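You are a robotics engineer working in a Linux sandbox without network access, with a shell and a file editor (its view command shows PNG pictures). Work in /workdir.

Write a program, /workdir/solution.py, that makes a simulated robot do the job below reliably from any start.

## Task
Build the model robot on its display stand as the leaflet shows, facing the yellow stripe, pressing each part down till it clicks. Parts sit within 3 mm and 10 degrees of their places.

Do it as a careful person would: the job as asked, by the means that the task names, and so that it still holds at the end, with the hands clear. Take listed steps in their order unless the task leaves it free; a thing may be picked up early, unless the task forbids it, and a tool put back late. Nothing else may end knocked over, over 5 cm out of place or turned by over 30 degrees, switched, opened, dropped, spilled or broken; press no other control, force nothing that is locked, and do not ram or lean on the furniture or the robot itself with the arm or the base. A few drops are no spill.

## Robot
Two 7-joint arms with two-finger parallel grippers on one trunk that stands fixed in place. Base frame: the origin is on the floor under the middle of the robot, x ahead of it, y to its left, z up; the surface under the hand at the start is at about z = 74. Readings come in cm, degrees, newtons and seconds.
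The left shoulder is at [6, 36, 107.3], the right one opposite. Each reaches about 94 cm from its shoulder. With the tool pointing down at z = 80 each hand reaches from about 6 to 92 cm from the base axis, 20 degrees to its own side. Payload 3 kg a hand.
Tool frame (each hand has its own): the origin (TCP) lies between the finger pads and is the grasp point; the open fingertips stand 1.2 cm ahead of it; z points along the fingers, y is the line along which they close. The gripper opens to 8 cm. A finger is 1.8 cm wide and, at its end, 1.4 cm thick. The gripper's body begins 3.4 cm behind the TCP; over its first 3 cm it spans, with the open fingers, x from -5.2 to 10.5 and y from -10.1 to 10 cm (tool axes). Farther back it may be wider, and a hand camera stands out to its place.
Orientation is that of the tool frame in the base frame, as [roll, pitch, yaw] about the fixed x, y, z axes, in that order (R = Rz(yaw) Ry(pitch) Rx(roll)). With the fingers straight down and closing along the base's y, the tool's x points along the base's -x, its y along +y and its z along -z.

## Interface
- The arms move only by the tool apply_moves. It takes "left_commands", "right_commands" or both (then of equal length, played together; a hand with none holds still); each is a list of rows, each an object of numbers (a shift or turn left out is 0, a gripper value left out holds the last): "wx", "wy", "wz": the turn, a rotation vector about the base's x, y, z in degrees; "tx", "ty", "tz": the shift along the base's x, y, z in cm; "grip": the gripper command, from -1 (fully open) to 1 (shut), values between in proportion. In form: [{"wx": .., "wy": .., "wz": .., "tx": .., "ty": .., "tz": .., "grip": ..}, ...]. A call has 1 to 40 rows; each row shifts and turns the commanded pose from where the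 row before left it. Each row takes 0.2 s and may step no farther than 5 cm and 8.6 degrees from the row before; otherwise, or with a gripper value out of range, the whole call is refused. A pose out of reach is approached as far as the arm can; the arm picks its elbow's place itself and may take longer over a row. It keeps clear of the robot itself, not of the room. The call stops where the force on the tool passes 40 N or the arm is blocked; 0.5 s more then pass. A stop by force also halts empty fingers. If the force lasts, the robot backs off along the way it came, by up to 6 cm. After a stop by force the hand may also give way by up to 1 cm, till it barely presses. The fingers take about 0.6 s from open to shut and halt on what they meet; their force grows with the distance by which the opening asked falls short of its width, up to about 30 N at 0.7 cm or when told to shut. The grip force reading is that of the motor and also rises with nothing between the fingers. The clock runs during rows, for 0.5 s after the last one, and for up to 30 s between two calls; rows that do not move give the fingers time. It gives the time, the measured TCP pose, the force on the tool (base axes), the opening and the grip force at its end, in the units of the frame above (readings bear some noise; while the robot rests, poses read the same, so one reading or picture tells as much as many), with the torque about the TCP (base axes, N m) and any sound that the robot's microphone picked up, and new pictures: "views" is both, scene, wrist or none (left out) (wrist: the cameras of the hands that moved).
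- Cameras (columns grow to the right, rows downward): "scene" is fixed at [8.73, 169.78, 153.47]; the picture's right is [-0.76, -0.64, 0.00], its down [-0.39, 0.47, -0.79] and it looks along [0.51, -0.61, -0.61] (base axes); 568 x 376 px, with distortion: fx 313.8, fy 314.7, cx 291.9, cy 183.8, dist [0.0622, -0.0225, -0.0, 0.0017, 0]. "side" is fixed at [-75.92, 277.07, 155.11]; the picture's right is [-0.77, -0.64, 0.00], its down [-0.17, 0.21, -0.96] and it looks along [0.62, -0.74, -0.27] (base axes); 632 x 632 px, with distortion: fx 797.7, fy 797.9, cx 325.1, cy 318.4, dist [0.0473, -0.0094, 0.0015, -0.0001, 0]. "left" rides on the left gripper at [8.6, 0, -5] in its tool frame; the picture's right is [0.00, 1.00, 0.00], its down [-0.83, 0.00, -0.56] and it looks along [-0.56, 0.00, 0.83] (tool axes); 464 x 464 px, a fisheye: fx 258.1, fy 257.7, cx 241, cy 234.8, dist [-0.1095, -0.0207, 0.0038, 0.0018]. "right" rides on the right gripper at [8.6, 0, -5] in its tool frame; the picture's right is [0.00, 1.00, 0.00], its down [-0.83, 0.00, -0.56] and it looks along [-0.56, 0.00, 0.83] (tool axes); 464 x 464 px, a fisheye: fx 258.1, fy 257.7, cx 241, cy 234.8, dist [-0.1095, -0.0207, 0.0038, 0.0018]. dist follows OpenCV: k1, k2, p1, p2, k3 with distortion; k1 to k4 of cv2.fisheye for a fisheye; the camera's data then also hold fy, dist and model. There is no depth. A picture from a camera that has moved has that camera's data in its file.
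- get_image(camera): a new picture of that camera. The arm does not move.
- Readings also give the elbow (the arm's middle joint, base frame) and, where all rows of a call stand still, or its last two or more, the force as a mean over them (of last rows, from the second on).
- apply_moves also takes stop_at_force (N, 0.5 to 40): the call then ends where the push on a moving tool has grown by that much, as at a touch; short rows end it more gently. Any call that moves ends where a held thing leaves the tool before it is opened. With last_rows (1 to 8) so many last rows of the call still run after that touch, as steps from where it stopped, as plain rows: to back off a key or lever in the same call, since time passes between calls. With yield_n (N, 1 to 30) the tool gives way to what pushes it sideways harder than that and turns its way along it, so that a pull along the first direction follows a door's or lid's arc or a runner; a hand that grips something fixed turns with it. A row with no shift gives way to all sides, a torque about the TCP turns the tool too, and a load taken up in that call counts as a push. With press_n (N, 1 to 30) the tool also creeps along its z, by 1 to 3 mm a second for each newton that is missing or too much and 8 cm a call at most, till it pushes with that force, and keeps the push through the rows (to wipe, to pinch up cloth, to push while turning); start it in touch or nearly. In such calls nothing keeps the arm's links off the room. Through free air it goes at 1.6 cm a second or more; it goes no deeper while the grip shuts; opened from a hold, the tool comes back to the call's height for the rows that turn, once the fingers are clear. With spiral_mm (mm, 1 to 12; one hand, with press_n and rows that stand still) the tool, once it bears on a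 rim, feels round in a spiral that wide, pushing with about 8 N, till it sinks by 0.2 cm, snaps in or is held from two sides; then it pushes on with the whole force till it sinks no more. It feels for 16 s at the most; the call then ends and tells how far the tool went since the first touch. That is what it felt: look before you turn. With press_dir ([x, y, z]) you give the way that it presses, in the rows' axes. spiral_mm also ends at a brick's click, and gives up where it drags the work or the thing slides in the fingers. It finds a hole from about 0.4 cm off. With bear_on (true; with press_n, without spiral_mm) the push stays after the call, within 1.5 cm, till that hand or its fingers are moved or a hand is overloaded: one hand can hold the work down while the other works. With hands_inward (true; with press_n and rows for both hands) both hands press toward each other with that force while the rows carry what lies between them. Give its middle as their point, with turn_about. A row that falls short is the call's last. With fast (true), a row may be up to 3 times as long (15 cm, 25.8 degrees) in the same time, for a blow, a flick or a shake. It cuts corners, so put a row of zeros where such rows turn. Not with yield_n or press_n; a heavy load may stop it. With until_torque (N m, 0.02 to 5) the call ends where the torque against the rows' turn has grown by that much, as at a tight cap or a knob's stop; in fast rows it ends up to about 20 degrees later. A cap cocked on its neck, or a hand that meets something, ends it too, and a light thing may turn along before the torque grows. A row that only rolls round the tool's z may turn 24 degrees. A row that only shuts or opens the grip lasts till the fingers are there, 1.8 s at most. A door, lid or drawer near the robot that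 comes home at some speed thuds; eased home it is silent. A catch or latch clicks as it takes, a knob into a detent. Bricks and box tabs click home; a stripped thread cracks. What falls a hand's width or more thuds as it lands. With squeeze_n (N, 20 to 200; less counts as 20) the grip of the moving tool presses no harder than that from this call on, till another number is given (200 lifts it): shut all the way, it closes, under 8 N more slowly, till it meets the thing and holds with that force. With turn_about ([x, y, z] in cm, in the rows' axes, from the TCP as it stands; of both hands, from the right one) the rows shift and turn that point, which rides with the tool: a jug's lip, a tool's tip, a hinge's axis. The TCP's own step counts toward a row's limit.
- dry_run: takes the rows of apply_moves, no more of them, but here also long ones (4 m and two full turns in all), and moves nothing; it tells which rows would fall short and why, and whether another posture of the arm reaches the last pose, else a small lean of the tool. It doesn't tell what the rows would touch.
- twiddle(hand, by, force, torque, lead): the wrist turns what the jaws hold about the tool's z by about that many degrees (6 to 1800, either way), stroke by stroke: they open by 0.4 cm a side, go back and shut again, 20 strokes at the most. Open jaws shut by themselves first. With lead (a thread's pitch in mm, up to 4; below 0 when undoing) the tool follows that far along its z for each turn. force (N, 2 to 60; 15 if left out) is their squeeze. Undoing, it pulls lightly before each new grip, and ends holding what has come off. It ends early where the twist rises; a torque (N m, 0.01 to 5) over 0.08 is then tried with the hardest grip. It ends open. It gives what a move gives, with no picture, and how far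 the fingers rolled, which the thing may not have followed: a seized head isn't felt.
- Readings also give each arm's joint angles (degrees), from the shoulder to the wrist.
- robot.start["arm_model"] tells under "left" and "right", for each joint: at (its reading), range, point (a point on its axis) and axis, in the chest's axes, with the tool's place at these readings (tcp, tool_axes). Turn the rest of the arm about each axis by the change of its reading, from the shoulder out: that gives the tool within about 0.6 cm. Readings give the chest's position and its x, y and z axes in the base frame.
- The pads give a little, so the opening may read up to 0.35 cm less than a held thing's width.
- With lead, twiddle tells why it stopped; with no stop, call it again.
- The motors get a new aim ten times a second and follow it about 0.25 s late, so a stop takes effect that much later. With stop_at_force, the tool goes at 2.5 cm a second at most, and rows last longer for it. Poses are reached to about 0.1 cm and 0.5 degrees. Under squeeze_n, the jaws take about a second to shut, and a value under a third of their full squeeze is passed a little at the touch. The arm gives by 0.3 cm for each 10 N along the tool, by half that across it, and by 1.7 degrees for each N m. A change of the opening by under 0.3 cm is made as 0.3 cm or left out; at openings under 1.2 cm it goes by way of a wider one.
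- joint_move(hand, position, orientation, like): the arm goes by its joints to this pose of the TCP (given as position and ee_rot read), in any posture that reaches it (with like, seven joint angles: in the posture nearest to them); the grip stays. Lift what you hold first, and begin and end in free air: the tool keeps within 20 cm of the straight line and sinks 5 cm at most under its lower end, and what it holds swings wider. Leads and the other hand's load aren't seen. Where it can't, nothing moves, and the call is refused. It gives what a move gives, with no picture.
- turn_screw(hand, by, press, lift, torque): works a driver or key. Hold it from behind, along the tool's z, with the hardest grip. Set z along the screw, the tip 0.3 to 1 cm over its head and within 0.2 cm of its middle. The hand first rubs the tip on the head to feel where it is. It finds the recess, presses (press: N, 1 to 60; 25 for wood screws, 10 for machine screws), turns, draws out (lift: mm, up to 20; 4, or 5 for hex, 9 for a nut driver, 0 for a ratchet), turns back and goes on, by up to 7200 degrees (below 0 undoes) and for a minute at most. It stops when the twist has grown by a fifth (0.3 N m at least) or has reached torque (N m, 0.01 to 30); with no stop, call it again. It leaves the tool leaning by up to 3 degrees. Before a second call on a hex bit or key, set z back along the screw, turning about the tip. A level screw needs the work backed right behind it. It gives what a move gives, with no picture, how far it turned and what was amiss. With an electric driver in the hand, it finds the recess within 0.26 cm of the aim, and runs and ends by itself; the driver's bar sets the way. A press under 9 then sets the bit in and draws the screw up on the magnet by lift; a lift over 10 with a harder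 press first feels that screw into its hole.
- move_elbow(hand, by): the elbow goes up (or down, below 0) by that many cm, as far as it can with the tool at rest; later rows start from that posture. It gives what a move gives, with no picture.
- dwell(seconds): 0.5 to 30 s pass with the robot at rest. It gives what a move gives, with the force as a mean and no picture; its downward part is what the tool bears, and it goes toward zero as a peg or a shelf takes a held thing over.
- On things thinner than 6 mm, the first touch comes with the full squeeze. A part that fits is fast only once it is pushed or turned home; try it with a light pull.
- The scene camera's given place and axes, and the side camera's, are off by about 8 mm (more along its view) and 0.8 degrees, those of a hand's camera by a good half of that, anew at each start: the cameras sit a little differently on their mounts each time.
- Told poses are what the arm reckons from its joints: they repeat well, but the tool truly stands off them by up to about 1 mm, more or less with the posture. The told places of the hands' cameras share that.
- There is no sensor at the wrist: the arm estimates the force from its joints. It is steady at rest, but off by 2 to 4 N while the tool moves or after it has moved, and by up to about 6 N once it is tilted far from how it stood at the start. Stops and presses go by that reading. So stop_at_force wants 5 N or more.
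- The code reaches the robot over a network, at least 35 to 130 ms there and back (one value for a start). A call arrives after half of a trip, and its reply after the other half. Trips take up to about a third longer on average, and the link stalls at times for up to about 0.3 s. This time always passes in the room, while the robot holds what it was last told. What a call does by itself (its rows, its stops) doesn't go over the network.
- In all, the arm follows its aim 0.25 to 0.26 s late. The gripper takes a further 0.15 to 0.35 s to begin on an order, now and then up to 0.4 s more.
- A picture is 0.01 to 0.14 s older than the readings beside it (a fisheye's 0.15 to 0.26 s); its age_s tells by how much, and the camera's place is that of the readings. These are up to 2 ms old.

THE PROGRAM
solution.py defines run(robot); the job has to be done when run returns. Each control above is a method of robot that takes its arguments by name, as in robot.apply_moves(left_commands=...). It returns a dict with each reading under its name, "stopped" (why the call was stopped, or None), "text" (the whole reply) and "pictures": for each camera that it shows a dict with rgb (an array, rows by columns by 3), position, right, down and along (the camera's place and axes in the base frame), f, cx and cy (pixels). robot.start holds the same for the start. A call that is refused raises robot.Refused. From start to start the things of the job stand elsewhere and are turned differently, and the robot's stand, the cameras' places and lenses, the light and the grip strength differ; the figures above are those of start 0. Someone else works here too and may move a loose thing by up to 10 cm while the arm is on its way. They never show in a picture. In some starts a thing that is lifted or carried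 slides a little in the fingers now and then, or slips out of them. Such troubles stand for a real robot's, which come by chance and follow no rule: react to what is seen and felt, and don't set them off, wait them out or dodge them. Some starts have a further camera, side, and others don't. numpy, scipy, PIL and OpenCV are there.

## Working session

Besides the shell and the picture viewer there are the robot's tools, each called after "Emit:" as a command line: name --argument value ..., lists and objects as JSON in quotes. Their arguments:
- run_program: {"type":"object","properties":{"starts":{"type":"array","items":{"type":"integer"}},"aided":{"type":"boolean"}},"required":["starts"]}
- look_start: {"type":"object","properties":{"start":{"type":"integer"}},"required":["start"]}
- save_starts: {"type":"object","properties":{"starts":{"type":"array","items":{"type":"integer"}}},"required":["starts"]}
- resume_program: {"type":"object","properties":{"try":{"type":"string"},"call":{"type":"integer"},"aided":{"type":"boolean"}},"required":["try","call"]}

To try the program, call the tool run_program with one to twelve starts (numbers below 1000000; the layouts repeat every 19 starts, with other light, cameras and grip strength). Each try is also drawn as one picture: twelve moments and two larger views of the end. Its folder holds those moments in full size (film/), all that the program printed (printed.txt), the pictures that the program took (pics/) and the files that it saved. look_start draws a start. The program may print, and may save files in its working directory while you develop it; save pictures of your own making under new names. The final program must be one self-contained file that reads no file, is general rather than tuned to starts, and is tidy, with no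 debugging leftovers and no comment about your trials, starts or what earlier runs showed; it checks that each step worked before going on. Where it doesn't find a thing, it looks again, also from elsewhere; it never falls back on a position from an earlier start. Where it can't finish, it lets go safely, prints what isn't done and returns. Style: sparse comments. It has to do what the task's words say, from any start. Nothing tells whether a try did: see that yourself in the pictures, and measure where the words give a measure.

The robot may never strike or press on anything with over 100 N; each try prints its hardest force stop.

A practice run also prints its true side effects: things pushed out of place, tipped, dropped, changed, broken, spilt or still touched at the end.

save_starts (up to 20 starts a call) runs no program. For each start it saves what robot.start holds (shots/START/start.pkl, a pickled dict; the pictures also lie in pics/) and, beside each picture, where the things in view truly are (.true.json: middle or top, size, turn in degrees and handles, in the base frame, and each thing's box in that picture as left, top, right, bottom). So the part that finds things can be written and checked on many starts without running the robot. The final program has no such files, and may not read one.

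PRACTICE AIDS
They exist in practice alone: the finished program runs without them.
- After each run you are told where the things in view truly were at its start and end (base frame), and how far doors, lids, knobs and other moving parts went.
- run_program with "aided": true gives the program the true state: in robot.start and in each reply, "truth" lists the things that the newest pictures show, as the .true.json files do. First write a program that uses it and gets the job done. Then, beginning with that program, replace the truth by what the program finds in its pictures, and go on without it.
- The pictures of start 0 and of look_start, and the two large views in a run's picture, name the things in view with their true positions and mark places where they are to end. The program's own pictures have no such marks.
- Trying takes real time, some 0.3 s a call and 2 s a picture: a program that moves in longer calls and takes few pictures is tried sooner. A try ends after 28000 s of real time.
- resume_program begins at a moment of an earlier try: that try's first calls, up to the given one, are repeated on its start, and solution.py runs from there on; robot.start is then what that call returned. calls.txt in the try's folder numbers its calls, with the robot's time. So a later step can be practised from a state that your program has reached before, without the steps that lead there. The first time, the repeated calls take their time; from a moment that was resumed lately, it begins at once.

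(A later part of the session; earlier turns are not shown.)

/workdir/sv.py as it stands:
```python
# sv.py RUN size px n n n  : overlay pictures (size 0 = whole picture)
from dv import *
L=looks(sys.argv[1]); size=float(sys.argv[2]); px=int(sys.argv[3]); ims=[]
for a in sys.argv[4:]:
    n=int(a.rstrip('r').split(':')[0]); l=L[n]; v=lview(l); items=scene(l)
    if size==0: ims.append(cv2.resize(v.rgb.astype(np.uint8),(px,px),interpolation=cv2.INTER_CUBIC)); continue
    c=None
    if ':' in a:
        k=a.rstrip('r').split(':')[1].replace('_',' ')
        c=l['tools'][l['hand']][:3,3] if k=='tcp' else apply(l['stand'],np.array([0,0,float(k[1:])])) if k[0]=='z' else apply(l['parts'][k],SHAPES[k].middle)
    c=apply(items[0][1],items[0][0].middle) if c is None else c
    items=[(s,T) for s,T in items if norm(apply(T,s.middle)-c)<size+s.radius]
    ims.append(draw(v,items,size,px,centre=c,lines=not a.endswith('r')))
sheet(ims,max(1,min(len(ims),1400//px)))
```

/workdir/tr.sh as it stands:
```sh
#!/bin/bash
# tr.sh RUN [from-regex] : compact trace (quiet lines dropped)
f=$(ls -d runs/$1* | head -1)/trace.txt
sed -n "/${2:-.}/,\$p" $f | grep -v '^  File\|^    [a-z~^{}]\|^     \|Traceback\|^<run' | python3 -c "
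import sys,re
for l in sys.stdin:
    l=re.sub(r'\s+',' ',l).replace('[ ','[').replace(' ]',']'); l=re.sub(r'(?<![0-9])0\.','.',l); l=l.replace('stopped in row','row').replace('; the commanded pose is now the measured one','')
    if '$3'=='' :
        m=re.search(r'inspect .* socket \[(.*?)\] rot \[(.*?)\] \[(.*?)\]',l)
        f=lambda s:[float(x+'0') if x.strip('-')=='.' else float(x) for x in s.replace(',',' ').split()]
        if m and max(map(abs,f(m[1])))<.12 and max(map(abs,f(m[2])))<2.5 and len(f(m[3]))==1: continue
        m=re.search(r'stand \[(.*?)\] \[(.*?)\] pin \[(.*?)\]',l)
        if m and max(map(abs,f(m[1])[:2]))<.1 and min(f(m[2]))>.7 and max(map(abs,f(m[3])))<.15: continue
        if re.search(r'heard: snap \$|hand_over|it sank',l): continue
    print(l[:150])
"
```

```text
start 133: the program ran to its end; ended at 1564 s after 961 calls; force stops 0; side effects: none; picture: runs/029_start133/film.png
truly, at the start (base frame, cm): red trimmed leg middle [65.3, 12.2, 76.4], turned 19.0 degrees; green trimmed leg middle [62.1, -36.5, 76.3], turned -95.0 degrees; robot waist middle [63.6, 20.7, 76.0], turned -170.0 degrees; robot chest middle [66.9, 31.1, 77.3], turned 91.0 degrees; robot backpack middle [71.8, 40.7, 75.8], turned -78.0 degrees; red trimmed arm middle [51.7, 1.8, 76.7], turned 107.0 degrees; red shoulder guard middle [50.6, 34.2, 75.4], turned -64.0 degrees; green trimmed arm middle [74.8, -33.4, 75.9], turned -7.0 degrees; green shoulder guard middle [71.9, -14.4, 75.6], turned -109.0 degrees; robot head middle [50.4, -24.4, 76.1], turned -23.0 degrees; yellow beacon middle [74.9, -25.0, 75.5], turned -22.0 degrees; robot shield middle [64.0, -30.0, 75.9], turned 102.0 degrees; robot mallet middle [57.4, -37.7, 75.6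], turned 41.0 degrees; robot leaflet middle [87.9, -23.0, 87.3], turned -90.0 degrees; display stand middle [67.0, 0.0, 75.8], turned -90.0 degrees; blue craft board middle [63.5, 0.0, 76.2], turned -90.0 degrees
truly, at the end (base frame, cm): red trimmed leg middle [66.7, 2.4, 80.0], turned -90.0 degrees; green trimmed leg middle [66.7, -2.2, 80.0], turned -90.0 degrees; robot waist middle [67.2, 0.1, 84.2], turned -90.0 degrees; robot chest middle [68.0, 0.1, 87.3], turned -90.0 degrees; robot backpack middle [70.0, 0.1, 88.4], turned -90.0 degrees; red trimmed arm middle [65.0, 4.7, 86.1], turned -90.0 degrees; red shoulder guard middle [67.2, 5.4, 89.5], turned -90.0 degrees; green trimmed arm middle [65.1, -4.6, 86.1], turned -90.0 degrees; green shoulder guard middle [67.3, -5.2, 89.5], turned -90.0 degrees; robot head middle [67.2, 0.1, 90.7], turned -91.0 degrees; yellow beacon middle [67.3, 0.1, 92.7], turned 164.0 degrees; robot shield middle [62.1, -5.4, 84.5], turned -91.0 degrees; robot mallet middle [62.5, 5.5, 87.3], turned -90.0 degrees; spares drawer middle [63.1, -70.4, 102.4], slid to 0.0 (shut 0.0, open 9.5); wind-up radio crank middle [70.5, 58.6, 83.9], turned to -0.0 degrees (shut 0.0, open 360.0); wind-up radio mode switch middle [67.0, 59.5, 77.1], slid to 0.0 (shut 0.0, open 1.6)
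truly, parts that move: spares drawer slides from 0 (shut) to 95 (open) mm: 0 at the start, 0 to 0 on the way, 0 at the end; corks drawer slides from 0 (shut) to 95 (open) mm: 0 at the start, 0 to 0 on the way, 0 at the end; fuses drawer slides from 0 (shut) to 95 (open) mm: -0 at the start, -0 to -0 on the way, -0 at the end; calculator plus button slides from 0 (shut) to 2 (open) mm: -0 at the start, -0 to -0 on the way, -0 at the end; calculator clear button slides from 0 (shut) to 2 (open) mm: -0 at the start, -0 to -0 on the way, -0 at the end; calculator zero button slides from 0 (shut) to 2 (open) mm: -0 at the start, -0 to -0 on the way, -0 at the end; calculator equals button slides from 0 (shut) to 2 (open) mm: -0 at the start, -0 to -0 on the way, -0 at the end; wind-up radio crank turns from 0 (shut) to 360 (open) degrees: -0 at the start, -0 to -0 on the way, -0 at the end
All parts are on the model.
built 13 calls 961 pictures 134 cpu 260 min 37 MB 258

start 134: the program ran to its end; ended at 1735 s after 1038 calls; force stops 0; side effects: none; picture: runs/029_start134/film.png
truly, at the start (base frame, cm): red trimmed leg middle [46.2, 24.5, 76.4], turned -105.0 degrees; green trimmed leg middle [52.6, -3.0, 76.3], turned -10.0 degrees; robot waist middle [66.4, 22.3, 76.0], turned -96.0 degrees; robot chest middle [55.3, 18.5, 77.3], turned -156.0 degrees; robot backpack middle [51.2, 44.0, 75.8], turned 23.0 degrees; red trimmed arm middle [48.1, 9.5, 76.7], turned 98.0 degrees; red shoulder guard middle [57.0, 36.3, 75.6], turned 27.0 degrees; green trimmed arm middle [56.8, -11.3, 76.2], turned 171.0 degrees; green shoulder guard middle [46.1, -17.1, 75.5], turned 105.0 degrees; robot head middle [67.9, -30.2, 76.4], turned 97.0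 degrees; yellow beacon middle [69.4, -20.6, 75.5], turned 56.0 degrees; robot shield middle [46.4, -25.7, 75.9], turned 128.0 degrees; robot mallet middle [49.1, -35.1, 75.6], turned -140.0 degrees; calculator clear button middle [74.1, 24.1, 75.6], slid to -0.0 (shut 0.0, open 0.2); calculator zero button middle [74.1, 21.4, 75.6], slid to -0.0 (shut 0.0, open 0.2); calculator equals button middle [74.1, 18.7, 75.6], slid to -0.0 (shut 0.0, open 0.2)
truly, at the end (base frame, cm): red trimmed leg middle [61.6, 7.3, 80.0], turned -90.0 degrees; green trimmed leg middle [61.6, 2.7, 80.0], turned -90.0 degrees; robot waist middle [62.1, 5.0, 84.2], turned -90.0 degrees; robot chest middle [63.0, 5.0, 87.3], turned -90.0 degrees; robot backpack middle [65.0, 5.0, 88.3], turned -90.0 degrees; red trimmed arm middle [60.1, 9.7, 86.1], turned -90.0 degrees; red shoulder guard middle [62.2, 10.3, 89.5], turned -90.0 degrees; green trimmed arm middle [60.0, 0.3, 86.1], turned -90.0 degrees; green shoulder guard middle [62.2, -0.3, 89.5], turned -90.0 degrees; robot head middle [62.2, 5.0, 90.7], turned -90.0 degrees; yellow beacon middle [62.2, 5.0, 92.7], turned 160.0 degrees; robot shield middle [57.1, -0.5, 84.5], turned -89.0 degrees; robot mallet middle [57.6, 10.5, 87.3], turned -90.0 degrees; wind-up radio crank middle [66.4, 62.0, 83.9], turned to -0.0 degrees (shut 0.0, open 360.0); spares drawer middle [58.1, -65.4, 102.4], slid to 0.0 (shut 0.0, open 9.5); washers drawer middle [58.1, -65.4, 108.3], slid to 0.0 (shut 0.0, open 9.5)
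truly, parts that move: calculator clear button slides from 0 (shut) to 2 (open) mm: -0 at the start, -0 to -0 on the way, -0 at the end; calculator zero button slides from 0 (shut) to 2 (open) mm: -0 at the start, -0 to -0 on the way, -0 at the end; calculator equals button slides from 0 (shut) to 2 (open) mm: -0 at the start, -0 to -0 on the way, -0 at the end; calculator plus button slides from 0 (shut) to 2 (open) mm: -0 at the start, -0 to -0 on the way, -0 at the end; wind-up radio crank turns from 0 (shut) to 360 (open) degrees: -0 at the start, -0 to -0 on the way, -0 at the end; wind-up radio mode switch slides from 0 (shut) to 16 (open) mm: 0 at the start, 0 to 0 on the way, 0 at the end; spares drawer slides from 0 (shut) to 95 (open) mm: 0 at the start, 0 to 0 on the way, 0 at the end; washers drawer slides from 0 (shut) to 95 (open) mm: 0 at the start, 0 to 0 on the way, 0 at the end
All parts are on the model.
built 13 calls 1038 pictures 140 cpu 285 min 41 MB 262

start 135: the program ran to its end; ended at 1654 s after 1043 calls; force stops 0; side effects: none; picture: runs/029_start135/film.png
truly, at the start (base frame, cm): red trimmed leg middle [64.3, 17.6, 76.4], turned -72.0 degrees; green trimmed leg middle [72.4, -23.6, 76.3], turned 70.0 degrees; robot waist middle [61.2, 26.5, 76.0], turned 133.0 degrees; robot chest middle [74.4, 15.3, 77.3], turned -53.0 degrees; robot backpack middle [61.0, 40.5, 75.8], turned 118.0 degrees; red trimmed arm middle [57.2, 5.1, 76.7], turned 101.0 degrees; red shoulder guard middle [76.1, 34.9, 75.6], turned 81.0 degrees; green trimmed arm middle [72.6, -15.7, 76.2], turned 84.0 degrees; green shoulder guard middle [76.4, -44.5, 75.4], turned -117.0 degrees; robot head middle [62.1, -36.7, 76.4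], turned 173.0 degrees; yellow beacon middle [82.3, -33.5, 74.8], turned -16.0 degrees; robot shield middle [75.1, -31.5, 75.9], turned 81.0 degrees; robot mallet middle [60.8, -10.4, 75.6], turned -85.0 degrees; blue craft board middle [68.5, 0.0, 76.2], turned -90.0 degrees; display stand middle [72.0, 0.0, 75.8], turned -90.0 degrees; robot leaflet middle [92.9, -23.0, 87.3], turned -90.0 degrees
truly, at the end (base frame, cm): red trimmed leg middle [71.3, 2.5, 80.0], turned -83.0 degrees; green trimmed leg middle [71.9, -2.1, 80.0], turned -83.0 degrees; robot waist middle [72.1, 0.3, 84.2], turned -83.0 degrees; robot chest middle [72.9, 0.4, 87.3], turned -83.0 degrees; robot backpack middle [75.0, 0.6, 88.3], turned -83.0 degrees; red trimmed arm middle [69.4, 4.6, 86.1], turned -83.0 degrees; red shoulder guard middle [71.5, 5.5, 89.5], turned -82.0 degrees; green trimmed arm middle [70.6, -4.6, 86.1], turned -83.0 degrees; green shoulder guard middle [72.8, -5.0, 89.5], turned 97.0 degrees; robot head middle [72.2, 0.3, 90.7], turned -83.0 degrees; yellow beacon middle [72.2, 0.3, 92.7], turned -21.0 degrees; robot shield middle [67.8, -5.8, 84.5], turned -84.0 degrees; robot mallet middle [66.9, 5.1, 87.3], turned -83.0 degrees; wind-up radio crank middle [76.1, 56.6, 83.9], turned to -0.0 degrees (shut 0.0, open 360.0); spares drawer middle [68.1, -70.4, 102.4], slid to 0.0 (shut 0.0, open 9.5); washers drawer middle [68.1, -70.4, 108.3], slid to 0.0 (shut 0.0, open 9.5)
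truly, parts that move: spares drawer slides from 0 (shut) to 95 (open) mm: 0 at the start, 0 to 0 on the way, 0 at the end; washers drawer slides from 0 (shut) to 95 (open) mm: 0 at the start, 0 to 0 on the way, 0 at the end; cells drawer slides from 0 (shut) to 95 (open) mm: -0 at the start, -0 to -0 on the way, -0 at the end; calculator plus button slides from 0 (shut) to 2 (open) mm: -0 at the start, -0 to -0 on the way, -0 at the end; calculator clear button slides from 0 (shut) to 2 (open) mm: -0 at the start, -0 to -0 on the way, -0 at the end; calculator zero button slides from 0 (shut) to 2 (open) mm: -0 at the start, -0 to -0 on the way, -0 at the end; calculator equals button slides from 0 (shut) to 2 (open) mm: -0 at the start, -0 to -0 on the way, -0 at the end; wind-up radio crank turns from 0 (shut) to 360 (open) degrees: -0 at the start, -0 to -0 on the way, -0 at the end
All parts are on the model.
built 13 calls 1043 pictures 143 cpu 254 min 38 MB 328

start 136: the program ran to its end; ended at 1854 s after 1079 calls; force stops 0; side effects: none; picture: runs/029_start136/film.png
truly, at the start (base frame, cm): red trimmed leg middle [58.0, -2.7, 76.4], turned -139.0 degrees; green trimmed leg middle [78.1, -36.2, 76.3], turned -129.0 degrees; robot waist middle [65.1, 7.8, 76.0], turned 161.0 degrees; robot chest middle [74.7, 15.1, 77.3], turned -86.0 degrees; robot backpack middle [58.4, 32.0, 75.8], turned -154.0 degrees; red trimmed arm middle [78.3, 4.3, 76.7], turned 47.0 degrees; red shoulder guard middle [61.7, 20.1, 75.6], turned 17.0 degrees; green trimmed arm middle [62.7, -32.5, 76.2], turned -108.0 degrees; green shoulder guard middle [69.5, -28.7, 75.6], turned 174.0 degrees; robot head middle [67.7, -52.8, 76.4], turned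 109.0 degrees; yellow beacon middle [67.4, -46.3, 75.5], turned -12.0 degrees; robot shield middle [67.8, -38.7, 75.9], turned -145.0 degrees; robot mallet middle [69.6, -21.5, 75.6], turned 89.0 degrees; wind-up radio crank middle [75.3, 45.4, 83.9], turned to -0.0 degrees (shut 0.0, open 360.0); calculator clear button middle [84.1, 9.0, 75.6], slid to -0.0 (shut 0.0, open 0.2); calculator zero button middle [84.1, 6.3, 75.6], slid to -0.0 (shut 0.0, open 0.2)
truly, at the end (base frame, cm): red trimmed leg middle [71.6, -7.7, 80.0], turned -90.0 degrees; green trimmed leg middle [71.6, -12.3, 80.0], turned -90.0 degrees; robot waist middle [72.1, -10.0, 84.2], turned -90.0 degrees; robot chest middle [72.9, -10.0, 87.3], turned -90.0 degrees; robot backpack middle [75.0, -10.0, 88.4], turned -90.0 degrees; red trimmed arm middle [70.0, -5.3, 86.1], turned -90.0 degrees; red shoulder guard middle [72.2, -4.7, 89.5], turned -90.0 degrees; green trimmed arm middle [70.0, -14.7, 86.1], turned -90.0 degrees; green shoulder guard middle [72.2, -15.3, 89.5], turned 90.0 degrees; robot head middle [72.2, -10.0, 90.8], turned -90.0 degrees; yellow beacon middle [72.2, -10.0, 92.7], turned 145.0 degrees; robot shield middle [67.1, -15.5, 84.5], turned -88.0 degrees; robot mallet middle [67.5, -4.5, 87.3], turned -89.0 degrees; wind-up radio crank middle [75.3, 45.4, 83.9], turned to -0.0 degrees (shut 0.0, open 360.0); spares drawer middle [68.1, -80.4, 102.4], slid to 0.0 (shut 0.0, open 9.5); washers drawer middle [68.1, -80.4, 108.3], slid to 0.0 (shut 0.0, open 9.5)
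truly, parts that move: wind-up radio crank turns from 0 (shut) to 360 (open) degrees: -0 at the start, -0 to -0 on the way, -0 at the end; calculator clear button slides from 0 (shut) to 2 (open) mm: -0 at the start, -0 to -0 on the way, -0 at the end; calculator zero button slides from 0 (shut) to 2 (open) mm: -0 at the start, -0 to -0 on the way, -0 at the end; spares drawer slides from 0 (shut) to 95 (open) mm: 0 at the start, 0 to 0 on the way, 0 at the end; washers drawer slides from 0 (shut) to 95 (open) mm: 0 at the start, 0 to 0 on the way, 0 at the end; cells drawer slides from 0 (shut) to 95 (open) mm: -0 at the start, -0 to -0 on the way, -0 at the end; calculator plus button slides from 0 (shut) to 2 (open) mm: -0 at the start, -0 to -0 on the way, -0 at the end; calculator equals button slides from 0 (shut) to 2 (open) mm: -0 at the start, -0 to -0 on the way, -0 at the end
All parts are on the model.
built 13 calls 1079 pictures 154 cpu 320 min 43 MB 266

start 137: the program ran to its end; ended at 1607 s after 1007 calls; force stops 0; side effects: none; picture: runs/029_start137/film.png
truly, at the start (base frame, cm): red trimmed leg middle [58.3, 8.7, 76.4], turned 14.0 degrees; green trimmed leg middle [57.1, -35.7, 76.3], turned 86.0 degrees; robot waist middle [56.8, 18.8, 76.0], turned 174.0 degrees; robot chest middle [71.0, 18.9, 77.3], turned -178.0 degrees; robot backpack middle [70.4, 32.1, 75.8], turned -11.0 degrees; red trimmed arm middle [75.8, 12.7, 76.7], turned 51.0 degrees; red shoulder guard middle [57.2, 26.6, 75.6], turned -103.0 degrees; green trimmed arm middle [67.4, -17.8, 76.2], turned -89.0 degrees; green shoulder guard middle [73.3, -50.1, 75.3], turned -7.0 degrees; robot head middle [79.2, -34.9, 76.4], turned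 167.0 degrees; yellow beacon middle [68.3, -26.6, 75.5], turned -73.0 degrees; robot shield middle [67.5, -42.8, 75.9], turned -127.0 degrees; robot mallet middle [69.9, -36.9, 75.6], turned -100.0 degrees; blue craft board middle [68.5, -5.0, 76.2], turned -90.0 degrees; display stand middle [72.0, -5.0, 75.8], turned -90.0 degrees; calculator clear button middle [84.1, 14.0, 75.6], slid to -0.0 (shut 0.0, open 0.2)
truly, at the end (base frame, cm): red trimmed leg middle [71.7, -2.7, 80.0], turned -90.0 degrees; green trimmed leg middle [71.7, -7.3, 80.0], turned -90.0 degrees; robot waist middle [72.2, -5.0, 84.2], turned -90.0 degrees; robot chest middle [73.0, -5.0, 87.3], turned -90.0 degrees; robot backpack middle [75.1, -5.0, 88.3], turned -90.0 degrees; red trimmed arm middle [70.0, -0.4, 86.1], turned -89.0 degrees; red shoulder guard middle [72.2, 0.3, 89.5], turned 91.0 degrees; green trimmed arm middle [70.1, -9.7, 86.1], turned -89.0 degrees; green shoulder guard middle [72.3, -10.3, 89.5], turned 90.0 degrees; robot head middle [72.3, -5.0, 90.7], turned -89.0 degrees; yellow beacon middle [72.3, -5.0, 92.7], turned -154.0 degrees; robot shield middle [67.2, -10.6, 84.5], turned -91.0 degrees; robot mallet middle [67.5, 0.4, 87.3], turned -90.0 degrees; wind-up radio crank middle [76.7, 50.6, 83.9], turned to -0.0 degrees (shut 0.0, open 360.0); spares drawer middle [68.1, -75.4, 102.4], slid to 0.0 (shut 0.0, open 9.5); washers drawer middle [68.1, -75.4, 108.3], slid to 0.0 (shut 0.0, open 9.5)
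truly, parts that move: calculator clear button slides from 0 (shut) to 2 (open) mm: -0 at the start, -0 to -0 on the way, -0 at the end; spares drawer slides from 0 (shut) to 95 (open) mm: 0 at the start, 0 to 0 on the way, 0 at the end; washers drawer slides from 0 (shut) to 95 (open) mm: 0 at the start, 0 to 0 on the way, 0 at the end; corks drawer slides from 0 (shut) to 95 (open) mm: 0 at the start, 0 to 0 on the way, 0 at the end; calculator plus button slides from 0 (shut) to 2 (open) mm: -0 at the start, -0 to -0 on the way, -0 at the end; calculator zero button slides from 0 (shut) to 2 (open) mm: -0 at the start, -0 to -0 on the way, -0 at the end; calculator equals button slides from 0 (shut) to 2 (open) mm: -0 at the start, -0 to -0 on the way, -0 at the end; wind-up radio crank turns from 0 (shut) to 360 (open) degrees: -0 at the start, -0 to -0 on the way, -0 at the end
All parts are on the model.
built 13 calls 1007 pictures 143 cpu 217 min 37 MB 260
```

```bash
cd /workdir; grep -E "TROUBLE|ERROR|ARM NEAR|STOP" runs/029*/trace.txt | grep -v start127 | sed 's/runs\/029_start//; s/\/trace.txt//; s/  */ /g' | cut -c1-130; ./tr.sh 029_start127 BEACON | cut -c1-140 | head -110
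```

```text
126:[282] TROUBLE the backpack slipped out of the left hand []
126:[767] TROUBLE the red guard slipped out of the right hand []
126:[858] TROUBLE the mallet slipped out of the right hand []
128:[431] TROUBLE the stand is not where it was [0.3, 0.3]
128:[946] TROUBLE no grasp reaches the shield [0.46, 0.41, 0.38]
128:[965] TROUBLE no grasp reaches the shield [0.45, 0.39, 0.37]
130:[141] TROUBLE the red leg does not sit in the left hand as expected [0.04, 0.14, -0.22]
130:[144] STOP row 29 (left hand): the force on the tool changed by as much as was asked [array([ 1., 0., -0.])]
130:[783] TROUBLE the red guard slipped out of the right hand []
132:[68] TROUBLE the green leg does not sit in the right hand as expected [-0.28, -0.25, -0.18]
134:[554] TROUBLE the head slipped out of the right hand []
135:[568] STOP row 9 (right hand): the force on the tool changed by as much as was asked [array([0., 0., 0.])]
135:[569] TROUBLE the right hand did not get hold of the beacon [0.35, 0.35, 0.85]
136:[371] STOP row 10 (right hand): the force on the tool changed by as much as was asked [array([ 2., 2., -1.])]
136:[783] TROUBLE the red guard is no longer where it was [0.75, 0.46, -0.62]
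[549] BEACON t 867 cpu 123 
[556] search [90, 91] beacon missing [] best .99 off {'beacon': .1} 1s 
[560] elbow right 21 -> 11 tool [.02 .1] 1s 
[561] TROUBLE the beacon is no longer where it was [.42, .32, -.61] 
[568] elbow right 15 -> 15 tool [.01 .] 1s 
[569] search [93, 94] beacon missing ['beacon'] best 0 off {} 1s 
[569] search [93, 94] beacon missing [] best .97 off {'beacon': .1} 1s 
[576] search [95, 96] beacon missing [] best 1.05 off {'beacon': .1} 2s 
[576] TROUBLE no grasp reaches the beacon [.02, .37, .19] 
[576] survey 
[601] search [97, 98, 99, 100, 101, 102] 5 missing [] best 1.25 off {} 14s 
[608] elbow right 27 -> 21 tool [.05 .] 1s 
[609] search [103, 104] beacon missing [] best .98 off {'beacon': .1} 1s 
[609] TROUBLE no grasp reaches the beacon [.31, .24, .24] 
[616] search [105, 106] beacon missing [] best 1.03 off {'beacon': .1} 1s 
[616] TROUBLE no grasp reaches the beacon [.28, .26, .08] 
[623] elbow right 22 -> 11 tool [.08 .1] 1s 
[624] search [107, 108] beacon missing [] best 1.0 off {'beacon': .1} 5s 
[624] TROUBLE no grasp reaches the beacon [.99, .92, .21] 
[624] survey 
[650] search [109, 110, 111, 112, 113, 114] 5 missing [] best 1.22 off {'beacon': 6.3} 26s 
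[657] search [115, 116] beacon missing ['beacon'] best .25 off {} 2s 
[657] search [115, 116] beacon missing [] best 1.05 off {'beacon': .2} 5s 
[657] survey 
[682] search [115, 116, 117, 118, 119, 120, 121, 122] 5 missing [] best 1.24 off {} 31s 
[689] elbow right 17 -> 17 tool [.01 .] 1s 
[690] search [123, 124] beacon missing [] best .98 off {'beacon': .1} 7s 
[690] TROUBLE no grasp reaches the beacon [.21, .59, .36] 
[697] search [125, 126] beacon missing ['beacon'] best 1.04 off {} 6s 
[697] search [125, 126] beacon missing ['beacon'] best 1.05 off {} 6s 
[697] survey 
[721] search [125, 126, 127, 128, 129, 130, 131, 132] 5 missing [] best 1.2 off {'beacon': 26.6} 27s 
[728] search [133, 134] beacon missing ['beacon'] best 0 off {} 1s 
[728] search [133, 134] beacon missing ['beacon'] best .41 off {} 3s 
[728] survey 
[752] search [133, 134, 135, 136, 137, 138, 139, 140] 5 missing [] best 1.13 off {'beacon': 56.5} 25s 
[761] search [141, 142] beacon missing ['beacon'] best .42 off {} 7s 
[761] search [141, 142] beacon missing ['beacon'] best .4 off {} 6s 
[761] survey 
[783] search [141, 142, 143, 144, 145, 146, 147, 148] 5 missing ['beacon'] best 1.24 off {} 28s 
[783] search [141, 142] beacon missing ['beacon'] best .4 off {} 6s 
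[783] survey 
[807] search [141, 142, 149, 150, 151, 152, 153, 154] 5 missing ['beacon'] best 1.26 off {} 28s 
[807] search [141, 142] beacon missing ['beacon'] best .4 off {} 6s 
[807] survey 
[831] search [141, 142, 155, 156, 157, 158, 159, 160] 5 missing ['beacon'] best 1.2 off {} 24s 
[831] search [141, 142] beacon missing ['beacon'] best .4 off {} 6s 
[831] survey 
[855] search [141, 142, 161, 162, 163, 164, 165, 166] 5 missing [] best 1.25 off {} 17s 
[862] search [167, 168] beacon missing [] best 1.01 off {'beacon': .1} 1s 
[862] TROUBLE no grasp reaches the beacon [.33, .28, .2] 
[872] elbow right 33 -> 16 tool [.05 .32] 1s 
[873] search [169, 170] beacon missing [] best .99 off {'beacon': .1} 1s 
[873] TROUBLE no grasp reaches the beacon [.31, .27, .25] 
[873] survey 
[897] search [171, 172, 173, 174, 175, 176] 5 missing [] best 1.21 off {} 24s 
[904] elbow right 26 -> 21 tool [.06 .17] 1s 
[905] search [177, 178] beacon missing [] best .99 off {'beacon': .1} 2s 
[905] TROUBLE no grasp reaches the beacon [.35, .25, .2] 
[912] search [179, 180] beacon missing [] best 1.02 off {'beacon': .1} 2s 
[912] TROUBLE no grasp reaches the beacon [.25, .07, .26] 
[919] elbow right 20 -> 11 tool [.02 .1] 1s 
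[920] search [181, 182] beacon missing ['beacon'] best 1.0 off {} 5s 
[920] search [181, 182] beacon missing ['beacon'] best 1.0 off {} 6s 
[920] survey 
[945] search [181, 182, 183, 184, 185, 186, 187, 188] 5 missing [] best 1.14 off {} 28s 
[952] search [189, 190] beacon missing [] best 1.0 off {'beacon': .1} 6s 
[952] TROUBLE no grasp reaches the beacon [.32, .2, .09] 
[952] survey 
[976] search [191, 192, 193, 194, 195, 196] 5 missing [] best 1.23 off {'beacon': 62.7} 28s 
[979] survey 
[1001] search [197, 198, 199, 200, 201, 202] 5 missing ['beacon'] best 1.26 off {} 26s 
[1001] survey 
[1025] search [203, 204, 205, 206, 207, 208] 5 missing [] best 1.22 off {'beacon': 56.0} 24s 
[1034] search [209, 210] beacon missing ['beacon'] best .41 off {} 8s 
[1034] search [209, 210] beacon missing ['beacon'] best .48 off {} 6s 
[1034] survey 
[1056] search [209, 210, 211, 212, 213, 214, 215, 216] 5 missing ['beacon'] best 1.25 off {} 28s 
[1056] search [209, 210] beacon missing [] best .48 off {'beacon': 67.7} 6s 
[1059] survey 
[1081] search [209, 210, 217, 218, 219, 220, 221, 222] 5 missing [] best 1.2 off {'beacon': 25.9} 26s 
[1088] search [223, 224] beacon missing ['beacon'] best 0 off {} 1s 
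[1088] search [223, 224] beacon missing ['beacon'] best .38 off {} 3s 
[1088] survey 
[1113] search [223, 224, 225, 226, 227, 228, 229, 230] 5 missing [] best 1.15 off {'beacon': 56.1} 24s 
[1123] search [231, 232] beacon missing ['beacon'] best .45 off {} 8s 
[1123] search [231, 232] beacon missing ['beacon'] best .46 off {} 6s 
[1123] survey 
[1145] search [231, 232, 233, 234, 235, 236, 237, 238] 5 missing [] best 1.24 off {} 17s 
[1149] elbow right 19 -> 8 tool [.01 .1] 1s 
[1153] elbow right 35 -> 19 tool [.06 .22] 1s 
[1154] search [239, 240] beacon missing [] best .99 off {'beacon': .1} 1s 
[1154] TROUBLE no grasp reaches the beacon [.25, .21, -.21] 
[1161] search [241, 242] beacon missing [] best 1.04 off {'beacon': .1} 1s 
[1161] TROUBLE no grasp reaches the beacon [.25, .05, .26] 
[1161] survey 
[1186] search [243, 244, 245, 246, 247, 248] 5 missing [] best 1.25 off {} 31s 
[1193] elbow right 33 -> 17 tool [.01 .1] 1s 
[1194] search [249, 250] beacon missing [] best 1.01 off {'beacon': .1} 2s 
[1194] TROUBLE no grasp reaches the beacon [.43, .27, .23] 
[1201] search [251, 252] beacon missing [] best 1.02 off {'beacon': .1} 3s 
[1201] TROUBLE no grasp reaches the beacon [.29, .08, .29] 
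```

```bash
cd /workdir && export OMP_NUM_THREADS=1 && python3 sv.py 029_start127 24 460 95:beacon 96:beacon 103:beacon; cat src/f_plan.py
```

```text
from e_desk import *


# ---------------------------------------------------------------- grasps

class Table:
    """A tuple of equally long columns."""

    def pick(self, i):
        return type(self)(*(column[i] for column in self))

    @classmethod
    def of(cls, tables):
        return cls(*map(np.concatenate, zip(*tables)))


class Grasps(Table, namedtuple('Grasps', 'pose width cost seat_cost')):
    """Tool poses in a part's frame, with how poor each is for holding the part and for pressing it home."""


class Braces(Table, namedtuple('Braces', 'pose sense share cost')):
    """Tool poses in the stand's frame, each with the way it pushes and the share of the load that it takes."""


SLACK, BACK = 1.2, 4.5  # how much wider than a part the jaws open, and from how far they approach it
JAW = lattice(np.linspace(-1.1, 1.1, 12), [0.], np.arange(-3.4, 1.5, .2))
PAD = (np.abs(JAW[:, 0]) < 1) & (JAW[:, 2] > -.7) & (JAW[:, 2] < 1.1)


@lru_cache(None)
def relief(name, axis):
    """How far a part stands out each way along one of its axes, on a grid of millimetres."""
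    ticks, n = np.arange(-90, 91) * .1, np.eye(3)[axis]
    plane = lattice(ticks, ticks) @ np.delete(np.eye(3), axis, 0)
    return [(20 - SHAPES[name].cast(plane + 20 * way, np.tile(-way, (len(plane), 1)))[0]).astype(np.float32)
            for way in (n, -n)]


def rate(name, poses, axis):
    """Centres tool poses that close along an axis of the part between its faces, and rates them."""
    cells = np.clip(np.rint(np.delete(apply(poses, JAW), axis, 2) * 10).astype(int) + 90, 0, 180) @ (181, 1)
    sides = [heights[cells] for heights in relief(name, axis)]
    tops = np.maximum([side.max(1) for side in sides], -9)
    contact = PAD & (sides[0] > tops[0][:, None] - .07) & (sides[1] > tops[1][:, None] - .07)
    poses, area = poses.copy(), contact.sum(1) * .04
    poses[:, axis, 3] = (tops[0] - tops[1]) / 2
    centre = contact @ JAW / np.maximum(contact.sum(1), 1)[:, None]
    point = apply(poses, centre[:, None])[:, 0]
    cost = 1.5 / np.sqrt(area + .01) + np.abs(centre[:, 0]) + .15 * norm(point - SHAPES[name].middle)
    cost[(area < .15) | (tops.sum(0) > 6.6)] = np.inf
    cost[apply(inv(poses), SHAPES[name].corners)[..., 2].min(1) < -3.1] = np.inf
    lever = norm(point[:, :2] * np.where(np.arange(2) == axis, .45, 1))
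    seat_cost = (lever / .4) ** 2 + .12 * np.abs(point[:, 2]) + (angle(poses[:, :3, 2], -Z) / 40) ** 2
    seat_cost[(lever > .9) | (area < .25) | (axis == 2)] = np.inf
    return Grasps(poses, tops.sum(0), cost, seat_cost)


@lru_cache(None)
def grasps(name):
    """For each way to close and to approach, the best few places on the part at several depths."""
    shape, found = SHAPES[name], []
    spacing = 1.2 if shape.radius > 1.5 else 0
    for axis, degrees in itertools.product(range(3), range(0, 360, 15)):
        n = np.eye(3)[axis]
        T = turn(n, degrees) @ frame(np.roll(np.eye(3), axis - 1, 0))
        corners = apply(inv(T), shape.corners)
        low, high = np.rint(corners.min(0) / .25), np.rint(corners.max(0) / .25)
        places = .25 * lattice(np.arange(low[0], high[0] + 1), [0.], np.arange(low[2] - 3, low[2] + 13))
        rated = rate(name, T @ shift(places), axis)
        for cost, count in ((rated.cost.copy(), 5 if spacing else 8), (rated.cost + rated.seat_cost, 1)):
            for _ in range(count):
                if np.isfinite(cost.min()):
                    aside = np.abs(places[:, 0] - places[cost.argmin(), 0])
                    found.append(rated.pick((aside < .01) & (cost < cost.min() + 1.3)))
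                    cost[(aside < .01) | (aside < spacing) & (np.abs(rated.width - rated.width[cost.argmin()]) < .3)] = np.inf
    every = Grasps.of(found + [some._replace(pose=some.pose @ turn(Z, 180)) for some in found])
    keys = (symmetries(name)[:, None] @ every.pose).reshape(-1, len(every.pose), 16) @ np.sqrt(np.arange(16) + 2.1)
    return every.pick(np.unique(keys.min(0).round(4), return_index=True)[1])


def squared(name, pose, opening):
    """The grasp that the jaws made as they shut to this opening on a part at this pose in the tool's frame."""
    twins = pose @ symmetries(name)
    pose = twins[np.abs(twins[:, 1, :3]).max(1).round(3).argmax()]
    axis = np.abs(pose[1, :3]).argmax()
    errors = lattice(np.arange(-2, 3) * .15, [0.], np.arange(-2, 3) * .15)
    near = rate(name, inv(swing(pose[:3, axis] * np.sign(pose[1, axis]), Y) @ pose) @ shift(errors), axis)
    doubt = 3 * np.maximum(np.abs(near.width - opening) - .2, 0) + norm(errors)
    i = doubt.argmin()
    return Grasps(near.pose[i] @ shift(-errors[i]), near.width[i], near.cost[i], (near.seat_cost + 8 * (doubt - doubt[i])).min())


def held(load):
    """The grasp by which a part is held. One that is held askew cannot be pressed home."""
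    square = squared(*load)
    seat_cost = square.seat_cost if alike(load.name, load.pose, inv(square.pose), .5, 9) and square.seat_cost < 12 else np.inf
    return Grasps(inv(load.pose)[None], np.array([load.width]), np.zeros(1), np.array([seat_cost]))


def braces(name):
    """The poses in which shut fingers touch the spots that brace the model for a part."""
    found = []
    for *spot, sense in BRACES[name]:
        yaw, dip, roll = lattice(np.arange(0, 360, 15), (4, 10, 20, 30) if sense > 0 else (15, 30, 45, 60), (0, -20, 20)).T
        tools, ones = turn(Z, yaw) @ turn(Y, 90 - dip) @ DOWN @ turn(Z, roll), np.ones(len(yaw))
        edge = np.c_[.9 * sense * ones, 1.4 * sense * np.sign(tools[:, 2, 1].round(2)), (.8 - .4 * sense) * ones]
        share = (.9 if sense > 0 else .8) * min(1, lever(name) / norm(spot[:2]))
        cost = np.abs(roll) / 40 + ((dip / 30) ** 2 if sense > 0 else 2)
        cost += norm((SEATS[name] - sense * share * np.array(spot))[:2]) ** 2 / 1.5
        found.append(Braces(shift(spot) @ tools @ shift(-edge), sense * ones, share * ones, cost))
    return Braces.of(found)


def pokes(name, built):
    """The poses in which shut fingers are just over the model's top above a part's socket."""
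    high = np.r_[SEATS[name][:2], 30]
    yaw, pitch, roll = lattice(np.arange(0, 360, 15), (-15, 0, 10, 25, 40), np.arange(-30, 31, 15)).T
    tools = turn(Z, yaw) @ turn(Y, pitch) @ turn(X, roll) @ DOWN
    edge = -np.sign(tools[:, 2, :3].round(2)) * (.9, 1.4, 1.2)
    return shift(high - (model(built).cast(high, -Z[None])[0] - .6) * Z) @ tools @ shift(-edge)


# ---------------------------------------------------------------- plans

Plan = namedtuple('Plan', 'cost grasp step tool next_grasp', defaults=(np.inf, None, None, None, None))
Pick = namedtuple('Pick', 'hand tool width')
HANDOVER, RELAY = 3, 8


def backed(tools, distance=BACK):
    return tools @ shift(-distance * Z)


def raised(tools, height):
    return shift(height * Z) @ tools


def cheapest(plans):
    return min(plans, key=lambda plan: plan.cost)


class Planner:
    """Finds how one part gets to its seat: at once, by way of the other hand, or after being laid down anew."""

    def __init__(self, rig, desk, name, parks, shunned=()):
        self.rig, self.desk, self.name, self.parks, self.shunned = rig, desk, name, parks, shunned
        self.grasps, self.obstacles = grasps(name), desk.obstacles(name)
        self.place = next((rig.part(hand) for hand in HANDS if rig.load[hand]), desk.parts.get(name, desk.stand))[:3, 3]

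    @cached_property
    def seats(self):
        return {hand: self.seating(hand, self.grasps)[0] for hand in HANDS}

    @cached_property
    def braces(self):
        return {hand: self.free_braces(hand) for hand in HANDS}

    def dislike(self, hand, tools):
        """The cost of being near a pose that has failed before."""
        cost = np.zeros(len(tools))
        for other, tool in self.shunned:
            if other == hand:
                turned = np.degrees(norm(untwist(inv(tool) @ tools)[:, 3:]))
                cost += 4 * (norm(tools[:, :3, 3] - tool[:3, 3]) < 2.5) * np.clip(1.5 - turned / 30, 0, 1)
        return cost

    def arm(self, hand, tools):
        """The boxes of wrist and forearm at these tool poses, and the degrees left to the joints' limits."""
        q, room = self.rig.chain[hand].inverse(tools)
        return joined(links(self.rig.chain[hand], q), boxes(PALM[5:], tools)), room

    def slant(self, hand, tools):
        """The cost of a tool that leans, and of a camera that does not look down on the mat."""
        tilt, glance = angle(tools[:, :3, 2], -Z), angle((tools @ self.rig.mount[hand])[:, :3, 2], -Z)
        return np.where((tilt < 92) & (glance < 66), (tilt / 50) ** 2 + (glance / 55) ** 4, np.inf)

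    def strain(self, hand, tools, widths, lift):
        """The cost of tool poses at which the jaws shut or open; inf where the hand does not fit or reach."""
        cost = self.slant(hand, tools)
        i = np.flatnonzero(np.isfinite(cost))
        for moved, weight in ((tools, .2), (backed(tools, 2), .1), (backed(tools), .1), (raised(tools, lift / 2), .1),
                              (raised(tools, lift), .1)):
            gap = gaps(gripper(moved[i], widths[i], SLACK), self.obstacles, 1.)
            cost[i] += np.where(gap > .1, weight / np.maximum(gap, .1) - weight, np.inf)
            i = i[gap > .1]
        if len(i):
            others = joined(self.obstacles, gripper(self.parks[OTHER[hand]], 8))
            for moved in (tools[i], raised(backed(tools[i], 2), lift)):
                arm, room = self.arm(hand, moved)
                cost[i] += np.where((gaps(arm, others) > 1) & (room > 6), (np.maximum(30 - room, 0) / 20) ** 2, np.inf)
        return cost + self.dislike(hand, tools)

    def free_braces(self, hand):
        """The best braces from each side that the hand can get to."""
        options = braces(self.name)
        things = joined(self.obstacles, boxes(SHAPES[self.name].bounds, self.desk.seat(self.name)))
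        tools = raised(self.desk.stand @ options.pose, -.3 * options.sense[:, None])
        cost = options.cost + self.dislike(hand, tools)
        for moved in (tools, backed(tools, 1.5), backed(tools)):
            arm, room = self.arm(hand, moved)
            gap = np.minimum(gaps(boxes(PALM, moved), things), gaps(arm, things) - .2)
            free = (gaps(gripper(moved, 0), things, .3) > .18) & (gap > .7) & (room > 8)
            cost += np.where(free, .3 / np.maximum(gap, .7) + (np.maximum(30 - room, 0) / 35) ** 2, np.inf)
        i = np.argsort(cost.reshape(-1, 24), 1)[:, :3] + np.arange(0, len(cost), 24)[:, None]
        return options._replace(cost=cost).pick(i[np.isfinite(cost[i])])

    def bracing(self, hand, tools, widths):
        """For each pose of the pressing hand, the cost of each brace of the other hand."""
        options = self.braces[OTHER[hand]]
        presser = joined(*(part for moved in (tools, raised(tools, 4.5), backed(tools))
                           for part in (gripper(moved, widths, SLACK), self.arm(hand, moved)[0])))
        cost = np.tile(options.cost, (len(tools), 1))
        for k, tool in enumerate(self.desk.stand @ options.pose):
            ends = np.array([tool, backed(tool)])
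            helper = joined(gripper(ends, 0), self.arm(OTHER[hand], ends)[0])
            gap = gaps(presser, Boxes(helper.pose.reshape(-1, 4, 4), helper.half.reshape(-1, 3)), 2.)
            cost[:, k] += np.where(gap > .4, 1 / np.maximum(gap, .4) - .5, np.inf)
        return cost

    def pressing(self, hand, tools, widths, lift):
        """The cost of poses from which to press the part home, with that of the best brace for each."""
        cost = self.strain(hand, tools, widths, lift)
        i = np.flatnonzero(np.isfinite(cost))
        if self.name in BRACES and len(i):
            unbraced = np.inf if lever(self.name) > UNBRACED and self.name in self.desk.built else 9
            cost[i] += self.bracing(hand, tools[i], widths[i]).min(1, initial=unbraced)
        return cost

    def best_turned(self, rating, hand, T, grasps, cost, lift):
        """For each grasp of the part at T, the least cost over the part's symmetries, and the tool's pose."""
        i, turned = np.flatnonzero(np.isfinite(cost)), T @ symmetries(self.name)
        total, tools = np.full(len(cost), np.inf), T @ grasps.pose
        if len(i):
            options = turned @ grasps.pose[i, None]
            rated = rating(hand, options.reshape(-1, 4, 4), np.repeat(grasps.width[i], len(turned)), lift)
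            rated = rated.reshape(len(i), -1)
            total[i], tools[i] = cost[i] + rated.min(1), options[np.arange(len(i)), rated.argmin(1)]
        return total, tools

    def seating(self, hand, grasps):
        return self.best_turned(self.pressing, hand, self.desk.seat(self.name), grasps, grasps.cost + grasps.seat_cost, 4.5)

    def from_rest(self, T, relays=1):
        """The cheapest plan for the part lying at T, and the pick that it begins with."""
        picks = {hand: self.best_turned(self.strain, hand, T, self.grasps, self.grasps.cost, 3) for hand in HANDS}
        best, start = Plan(), None
        for way, hand in itertools.product((self.direct, self.handover, self.relay)[:2 + relays], HANDS):
            plan = way(hand, self.grasps, picks[hand][0], best.cost)
            if plan.cost < best.cost:
                best, start = plan, Pick(hand, picks[hand][1][plan.grasp], self.grasps.width[plan.grasp])
        return best, start

    def askew(self, T):
        """A pick for a part that no square grasp reaches: the jaws close on it turned or off centre."""
        shape, turned = SHAPES[self.name], symmetries(self.name)
        middle, level = apply(T, shape.middle), swing(T[:3, np.abs(T[2, :3]).argmax()] * np.sign(max(T[2, :3], key=abs)), Z)
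        for yaw, aside, tilt in itertools.product((0, 12, -12, 25, -25), (0 * X, -.4 * X, .4 * Y, -.4 * Y), (np.eye(4), level)):
            tools = shift(middle + aside) @ turn(Z, yaw) @ tilt @ shift(-middle) @ T @ turned[:, None] @ self.grasps.pose
            tools, cost = tools.reshape(-1, 4, 4), np.tile(self.grasps.cost, len(turned))
            keep = (angle(tools[:, :3, 2], -Z) < 48) & (cost < cost.min() + 2)
            tools, cost = tools[keep], cost[keep]
            x, y, z = np.moveaxis(np.abs(apply(inv(tools) @ T, shape.points) + 1.5 * Z), 2, 0)
            widths = 2 * (y * (x < 1.2) * (z < 2.9)).max(1)
            total = [np.where(widths < 6.8, cost + self.strain(hand, tools, widths, 3), np.inf) for hand in HANDS]
            if np.min(total) < np.inf:
                side, i = np.unravel_index(np.argmin(total), np.shape(total))
                return Pick(HANDS[side], tools[i], widths[i])
        return None

    def from_hand(self, hand):
        best = Plan()
        for way in (self.direct, self.handover, self.relay):
            best = cheapest([best, way(hand, held(self.rig.load[hand]), np.zeros(1), best.cost)])
        return best

    def direct(self, hand, grasps, cost, bound):
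        seats, tools = self.seating(hand, grasps._replace(cost=cost))
        i = seats.argmin()
        return Plan(seats[i], i, 'seat', tools[i])

    def handover(self, hand, grasps, cost, bound):
        seats = self.seats[OTHER[hand]]
        i, j = lattice(np.flatnonzero(cost < cost.min() + 3), np.flatnonzero(seats < seats.min() + 3)).T
        spread = angle(grasps.pose[i, :3, 2], self.grasps.pose[j, :3, 2])
        total = cost[i] + seats[j] + HANDOVER + np.where(spread > 65, np.abs(spread - 100) / 80, np.inf)
        order = np.argsort(total)[:min((total < bound).sum(), 6000)]
        best, tried = Plan(bound), set()
        for batch in np.array_split(order, len(order) // 300 + 1):
            batch = batch[total[batch] < best.cost - 1]
            giver, taker = grasps.pick(i[batch]), self.grasps.pick(j[batch])
            gap = np.min([gaps(gripper(backed(giver.pose, a), giver.width, SLACK),
                               gripper(backed(taker.pose, b), taker.width, SLACK), 1.)
                          for a, b in ((0, 0), (2, 0), (0, 2))], 0) if len(batch) else np.zeros(0)
            penalty = total[batch] + .4 / np.maximum(gap, .1) - .4
            for k in np.argsort(penalty):
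                pair = (giver.pose[k, :3, :3].round(2).tobytes(), taker.pose[k, :3, :3].round(2).tobytes())
                if gap[k] > .25 and pair not in tried and len(tried) < 25 and penalty[k] < best.cost - 1:
                    tried.add(pair)
                    strain, tool = self.meeting(hand, giver.pick(k), taker.pick(k))
                    best = cheapest([best, Plan(penalty[k] + strain, i[batch[k]], 'pass', tool, taker.pick(k))])
        return best if best.step else Plan()

    def meeting(self, hand, giver, taker):
        """Where, low over the mat, one hand can hold the part out to the other; and the cost of it."""
        side, other, across = SIDE[hand], OTHER[hand], inv(giver.pose) @ taker.pose
        yaw, tilt, roll = lattice(np.arange(-60, 61, 30), np.arange(0, 91, 15), np.arange(0, 360, 15)).T
        first = turn(Z, yaw) @ turn(X, -side * tilt) @ DOWN @ turn(Z, roll)
        cost = 0
        for who, tools in ((hand, first), (other, first @ across)):
            along, glance = tools[:, :3, 2], angle((tools @ self.rig.mount[who])[:, :3, 2], -Z)
            cost = cost + (angle(along, -Z) / 80) ** 2 + (glance / 100) ** 2 + np.maximum(-along[:, 0], 0)
            cost[(along[:, 2] > .15) | (along[:, 1] * SIDE[who] > .2)] = np.inf
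        turns = np.argsort(cost)[:min(np.isfinite(cost).sum(), 50)]
        spots = apply(self.desk.mat, lattice((-3, 2), (-28, -17, 17, 28), (6, 8, 11, 16)))
        k, n = lattice(turns, np.arange(len(spots))).astype(int).T
        tools = placed(first[k], spots[n])
        cost = cost[k] + (6 * fall_risk(self.desk.mat, spots) + (np.abs(spots[:, 1]) + norm(spots - self.place)) / 60)[n]
        poses = {hand: tools, other: tools @ across}
        part = boxes(SHAPES[self.name].bounds, tools @ inv(giver.pose))
        free = gaps(joined(part, gripper(tools, giver.width), gripper(poses[other], taker.width)), self.obstacles) > 2.5
        i = np.flatnonzero(free)[np.argsort(cost[free])[:160]]
        if not len(i):
            return np.inf, None
        bodies = []
        for who, pose in poses.items():
            for moved, weight in ((raised(pose[i], 6), 0), (backed(pose[i]), .5), (pose[i], .5)):
                arm, room = self.arm(who, moved)
                free = (gaps(arm, self.obstacles) > 2.5) & (room > 10)
                cost[i] += np.where(free, weight * (np.maximum(35 - room, 0) / 20) ** 2, np.inf)
            cost[i] += self.dislike(who, pose[i])
            bodies.append(arm)
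        cost[i[gaps(*bodies) < 2.5]] = np.inf
        i = i[cost[i].argmin()]
        return cost[i] - 1, tools[i]

    def layings(self, hand, grasps, cost):
        """The best ways to lay the part on the plane z = 0; at some risk it may be let go leaning."""
        turned = symmetries(self.name)
        i = np.tile(np.flatnonzero(np.isfinite(cost)), len(turned))
        for steadiness, lean, risk in ((10, 0, 0), (30, 18, 1.8), (10, 18, 4.8)):
            for rest in rests(self.name, steadiness):
                tools = rest @ np.repeat(turned, len(i) // len(turned), 0) @ grasps.pose[i]
                along = tools[:, :3, 2]
                spin = unit(np.cross(along, -Z)) * np.radians(np.minimum(lean, angle(along, -Z)))[:, None]
                tools = frame(Rotation.from_rotvec(spin).as_matrix()) @ tools
                foot = apply(tools @ inv(grasps.pose[i]), SHAPES[self.name].corners)[..., 2].min(1)
                drop = np.maximum(foot - bottom(gripper(tools, grasps.width[i], SLACK)) + .15, 0)
                tools[:, 2, 3] += drop - foot
                total = np.where(drop < .4, cost[i] + 5 * drop + risk, np.inf)
                ranked = total + self.slant(hand, tools)
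                if np.isfinite(ranked.min()):
                    yield rest, i[ranked.argmin()], tools[ranked.argmin()], total[ranked.argmin()]

    def free_spots(self, hand):
        spots = apply(self.desk.mat, lattice((-7, -3, 1, 5), np.arange(-30, 31, 3), [.05]))
        size = SHAPES[self.name].radius
        column = boxes([(-size, size, -size, size, .2, 3)], shift(spots))
        merit = np.minimum(gaps(column, self.desk.things(self.name), 6.), 30 * gaps(column, self.desk.fixtures, .2))
        merit = np.where(merit > .5, merit - norm(spots[:, :2] - (52, 14 * SIDE[hand])) / 7, -np.inf)
        merit -= norm(spots - self.place) / 20
        for _ in range(4):
            if np.isfinite(merit.max()):
                spot = spots[merit.argmax()]
                merit[norm(spots - spot) < 10] = -np.inf
                yield spot

    def relay(self, hand, grasps, cost, bound, trials=8):
        least = RELAY + min(seats.min() for seats in self.seats.values()) + 1.5
        if cost.min() + least >= bound:
            return Plan()
        places = [shift(spot) @ turn(Z, yaw) for spot in self.free_spots(hand) for yaw in range(0, 360, 30)]
        options = [(T @ rest, i, T @ tool, total) for rest, i, tool, total in self.layings(hand, grasps, cost)
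                   for T in places]
        if not options:
            return Plan()
        lying, i, tools, total = map(np.array, zip(*options))
        total += self.strain(hand, tools, grasps.width[i], 3)
        promise = 6 * (1 - lying[:, 2, 2]) + 2 * lying[:, 0, 2]  # upright, or else with its top toward the robot
        best, hope = Plan(bound), total + promise / 2
        for _ in range(trials):
            k = np.where(total + least < best.cost, hope, np.inf).argmin()
            if hope[k] == np.inf or total[k] + least >= best.cost:
                break
            after = min(self.from_rest(lying[k], 0)[0].cost, 3 * RELAY + promise[k])
            best = cheapest([best, Plan(total[k] + RELAY + after, i[k], 'lay', tools[k])])
            turned = np.degrees(norm(untwist(inv(lying[k]) @ lying)[:, 3:]))
            hope += np.where(norm(lying[:, :3, 3] - lying[k, :3, 3]) < 8, 4, 1.5) * np.clip(1.2 - turned / 70, 0, 1)
            hope[k] = np.inf
        return best if best.step else Plan()
```

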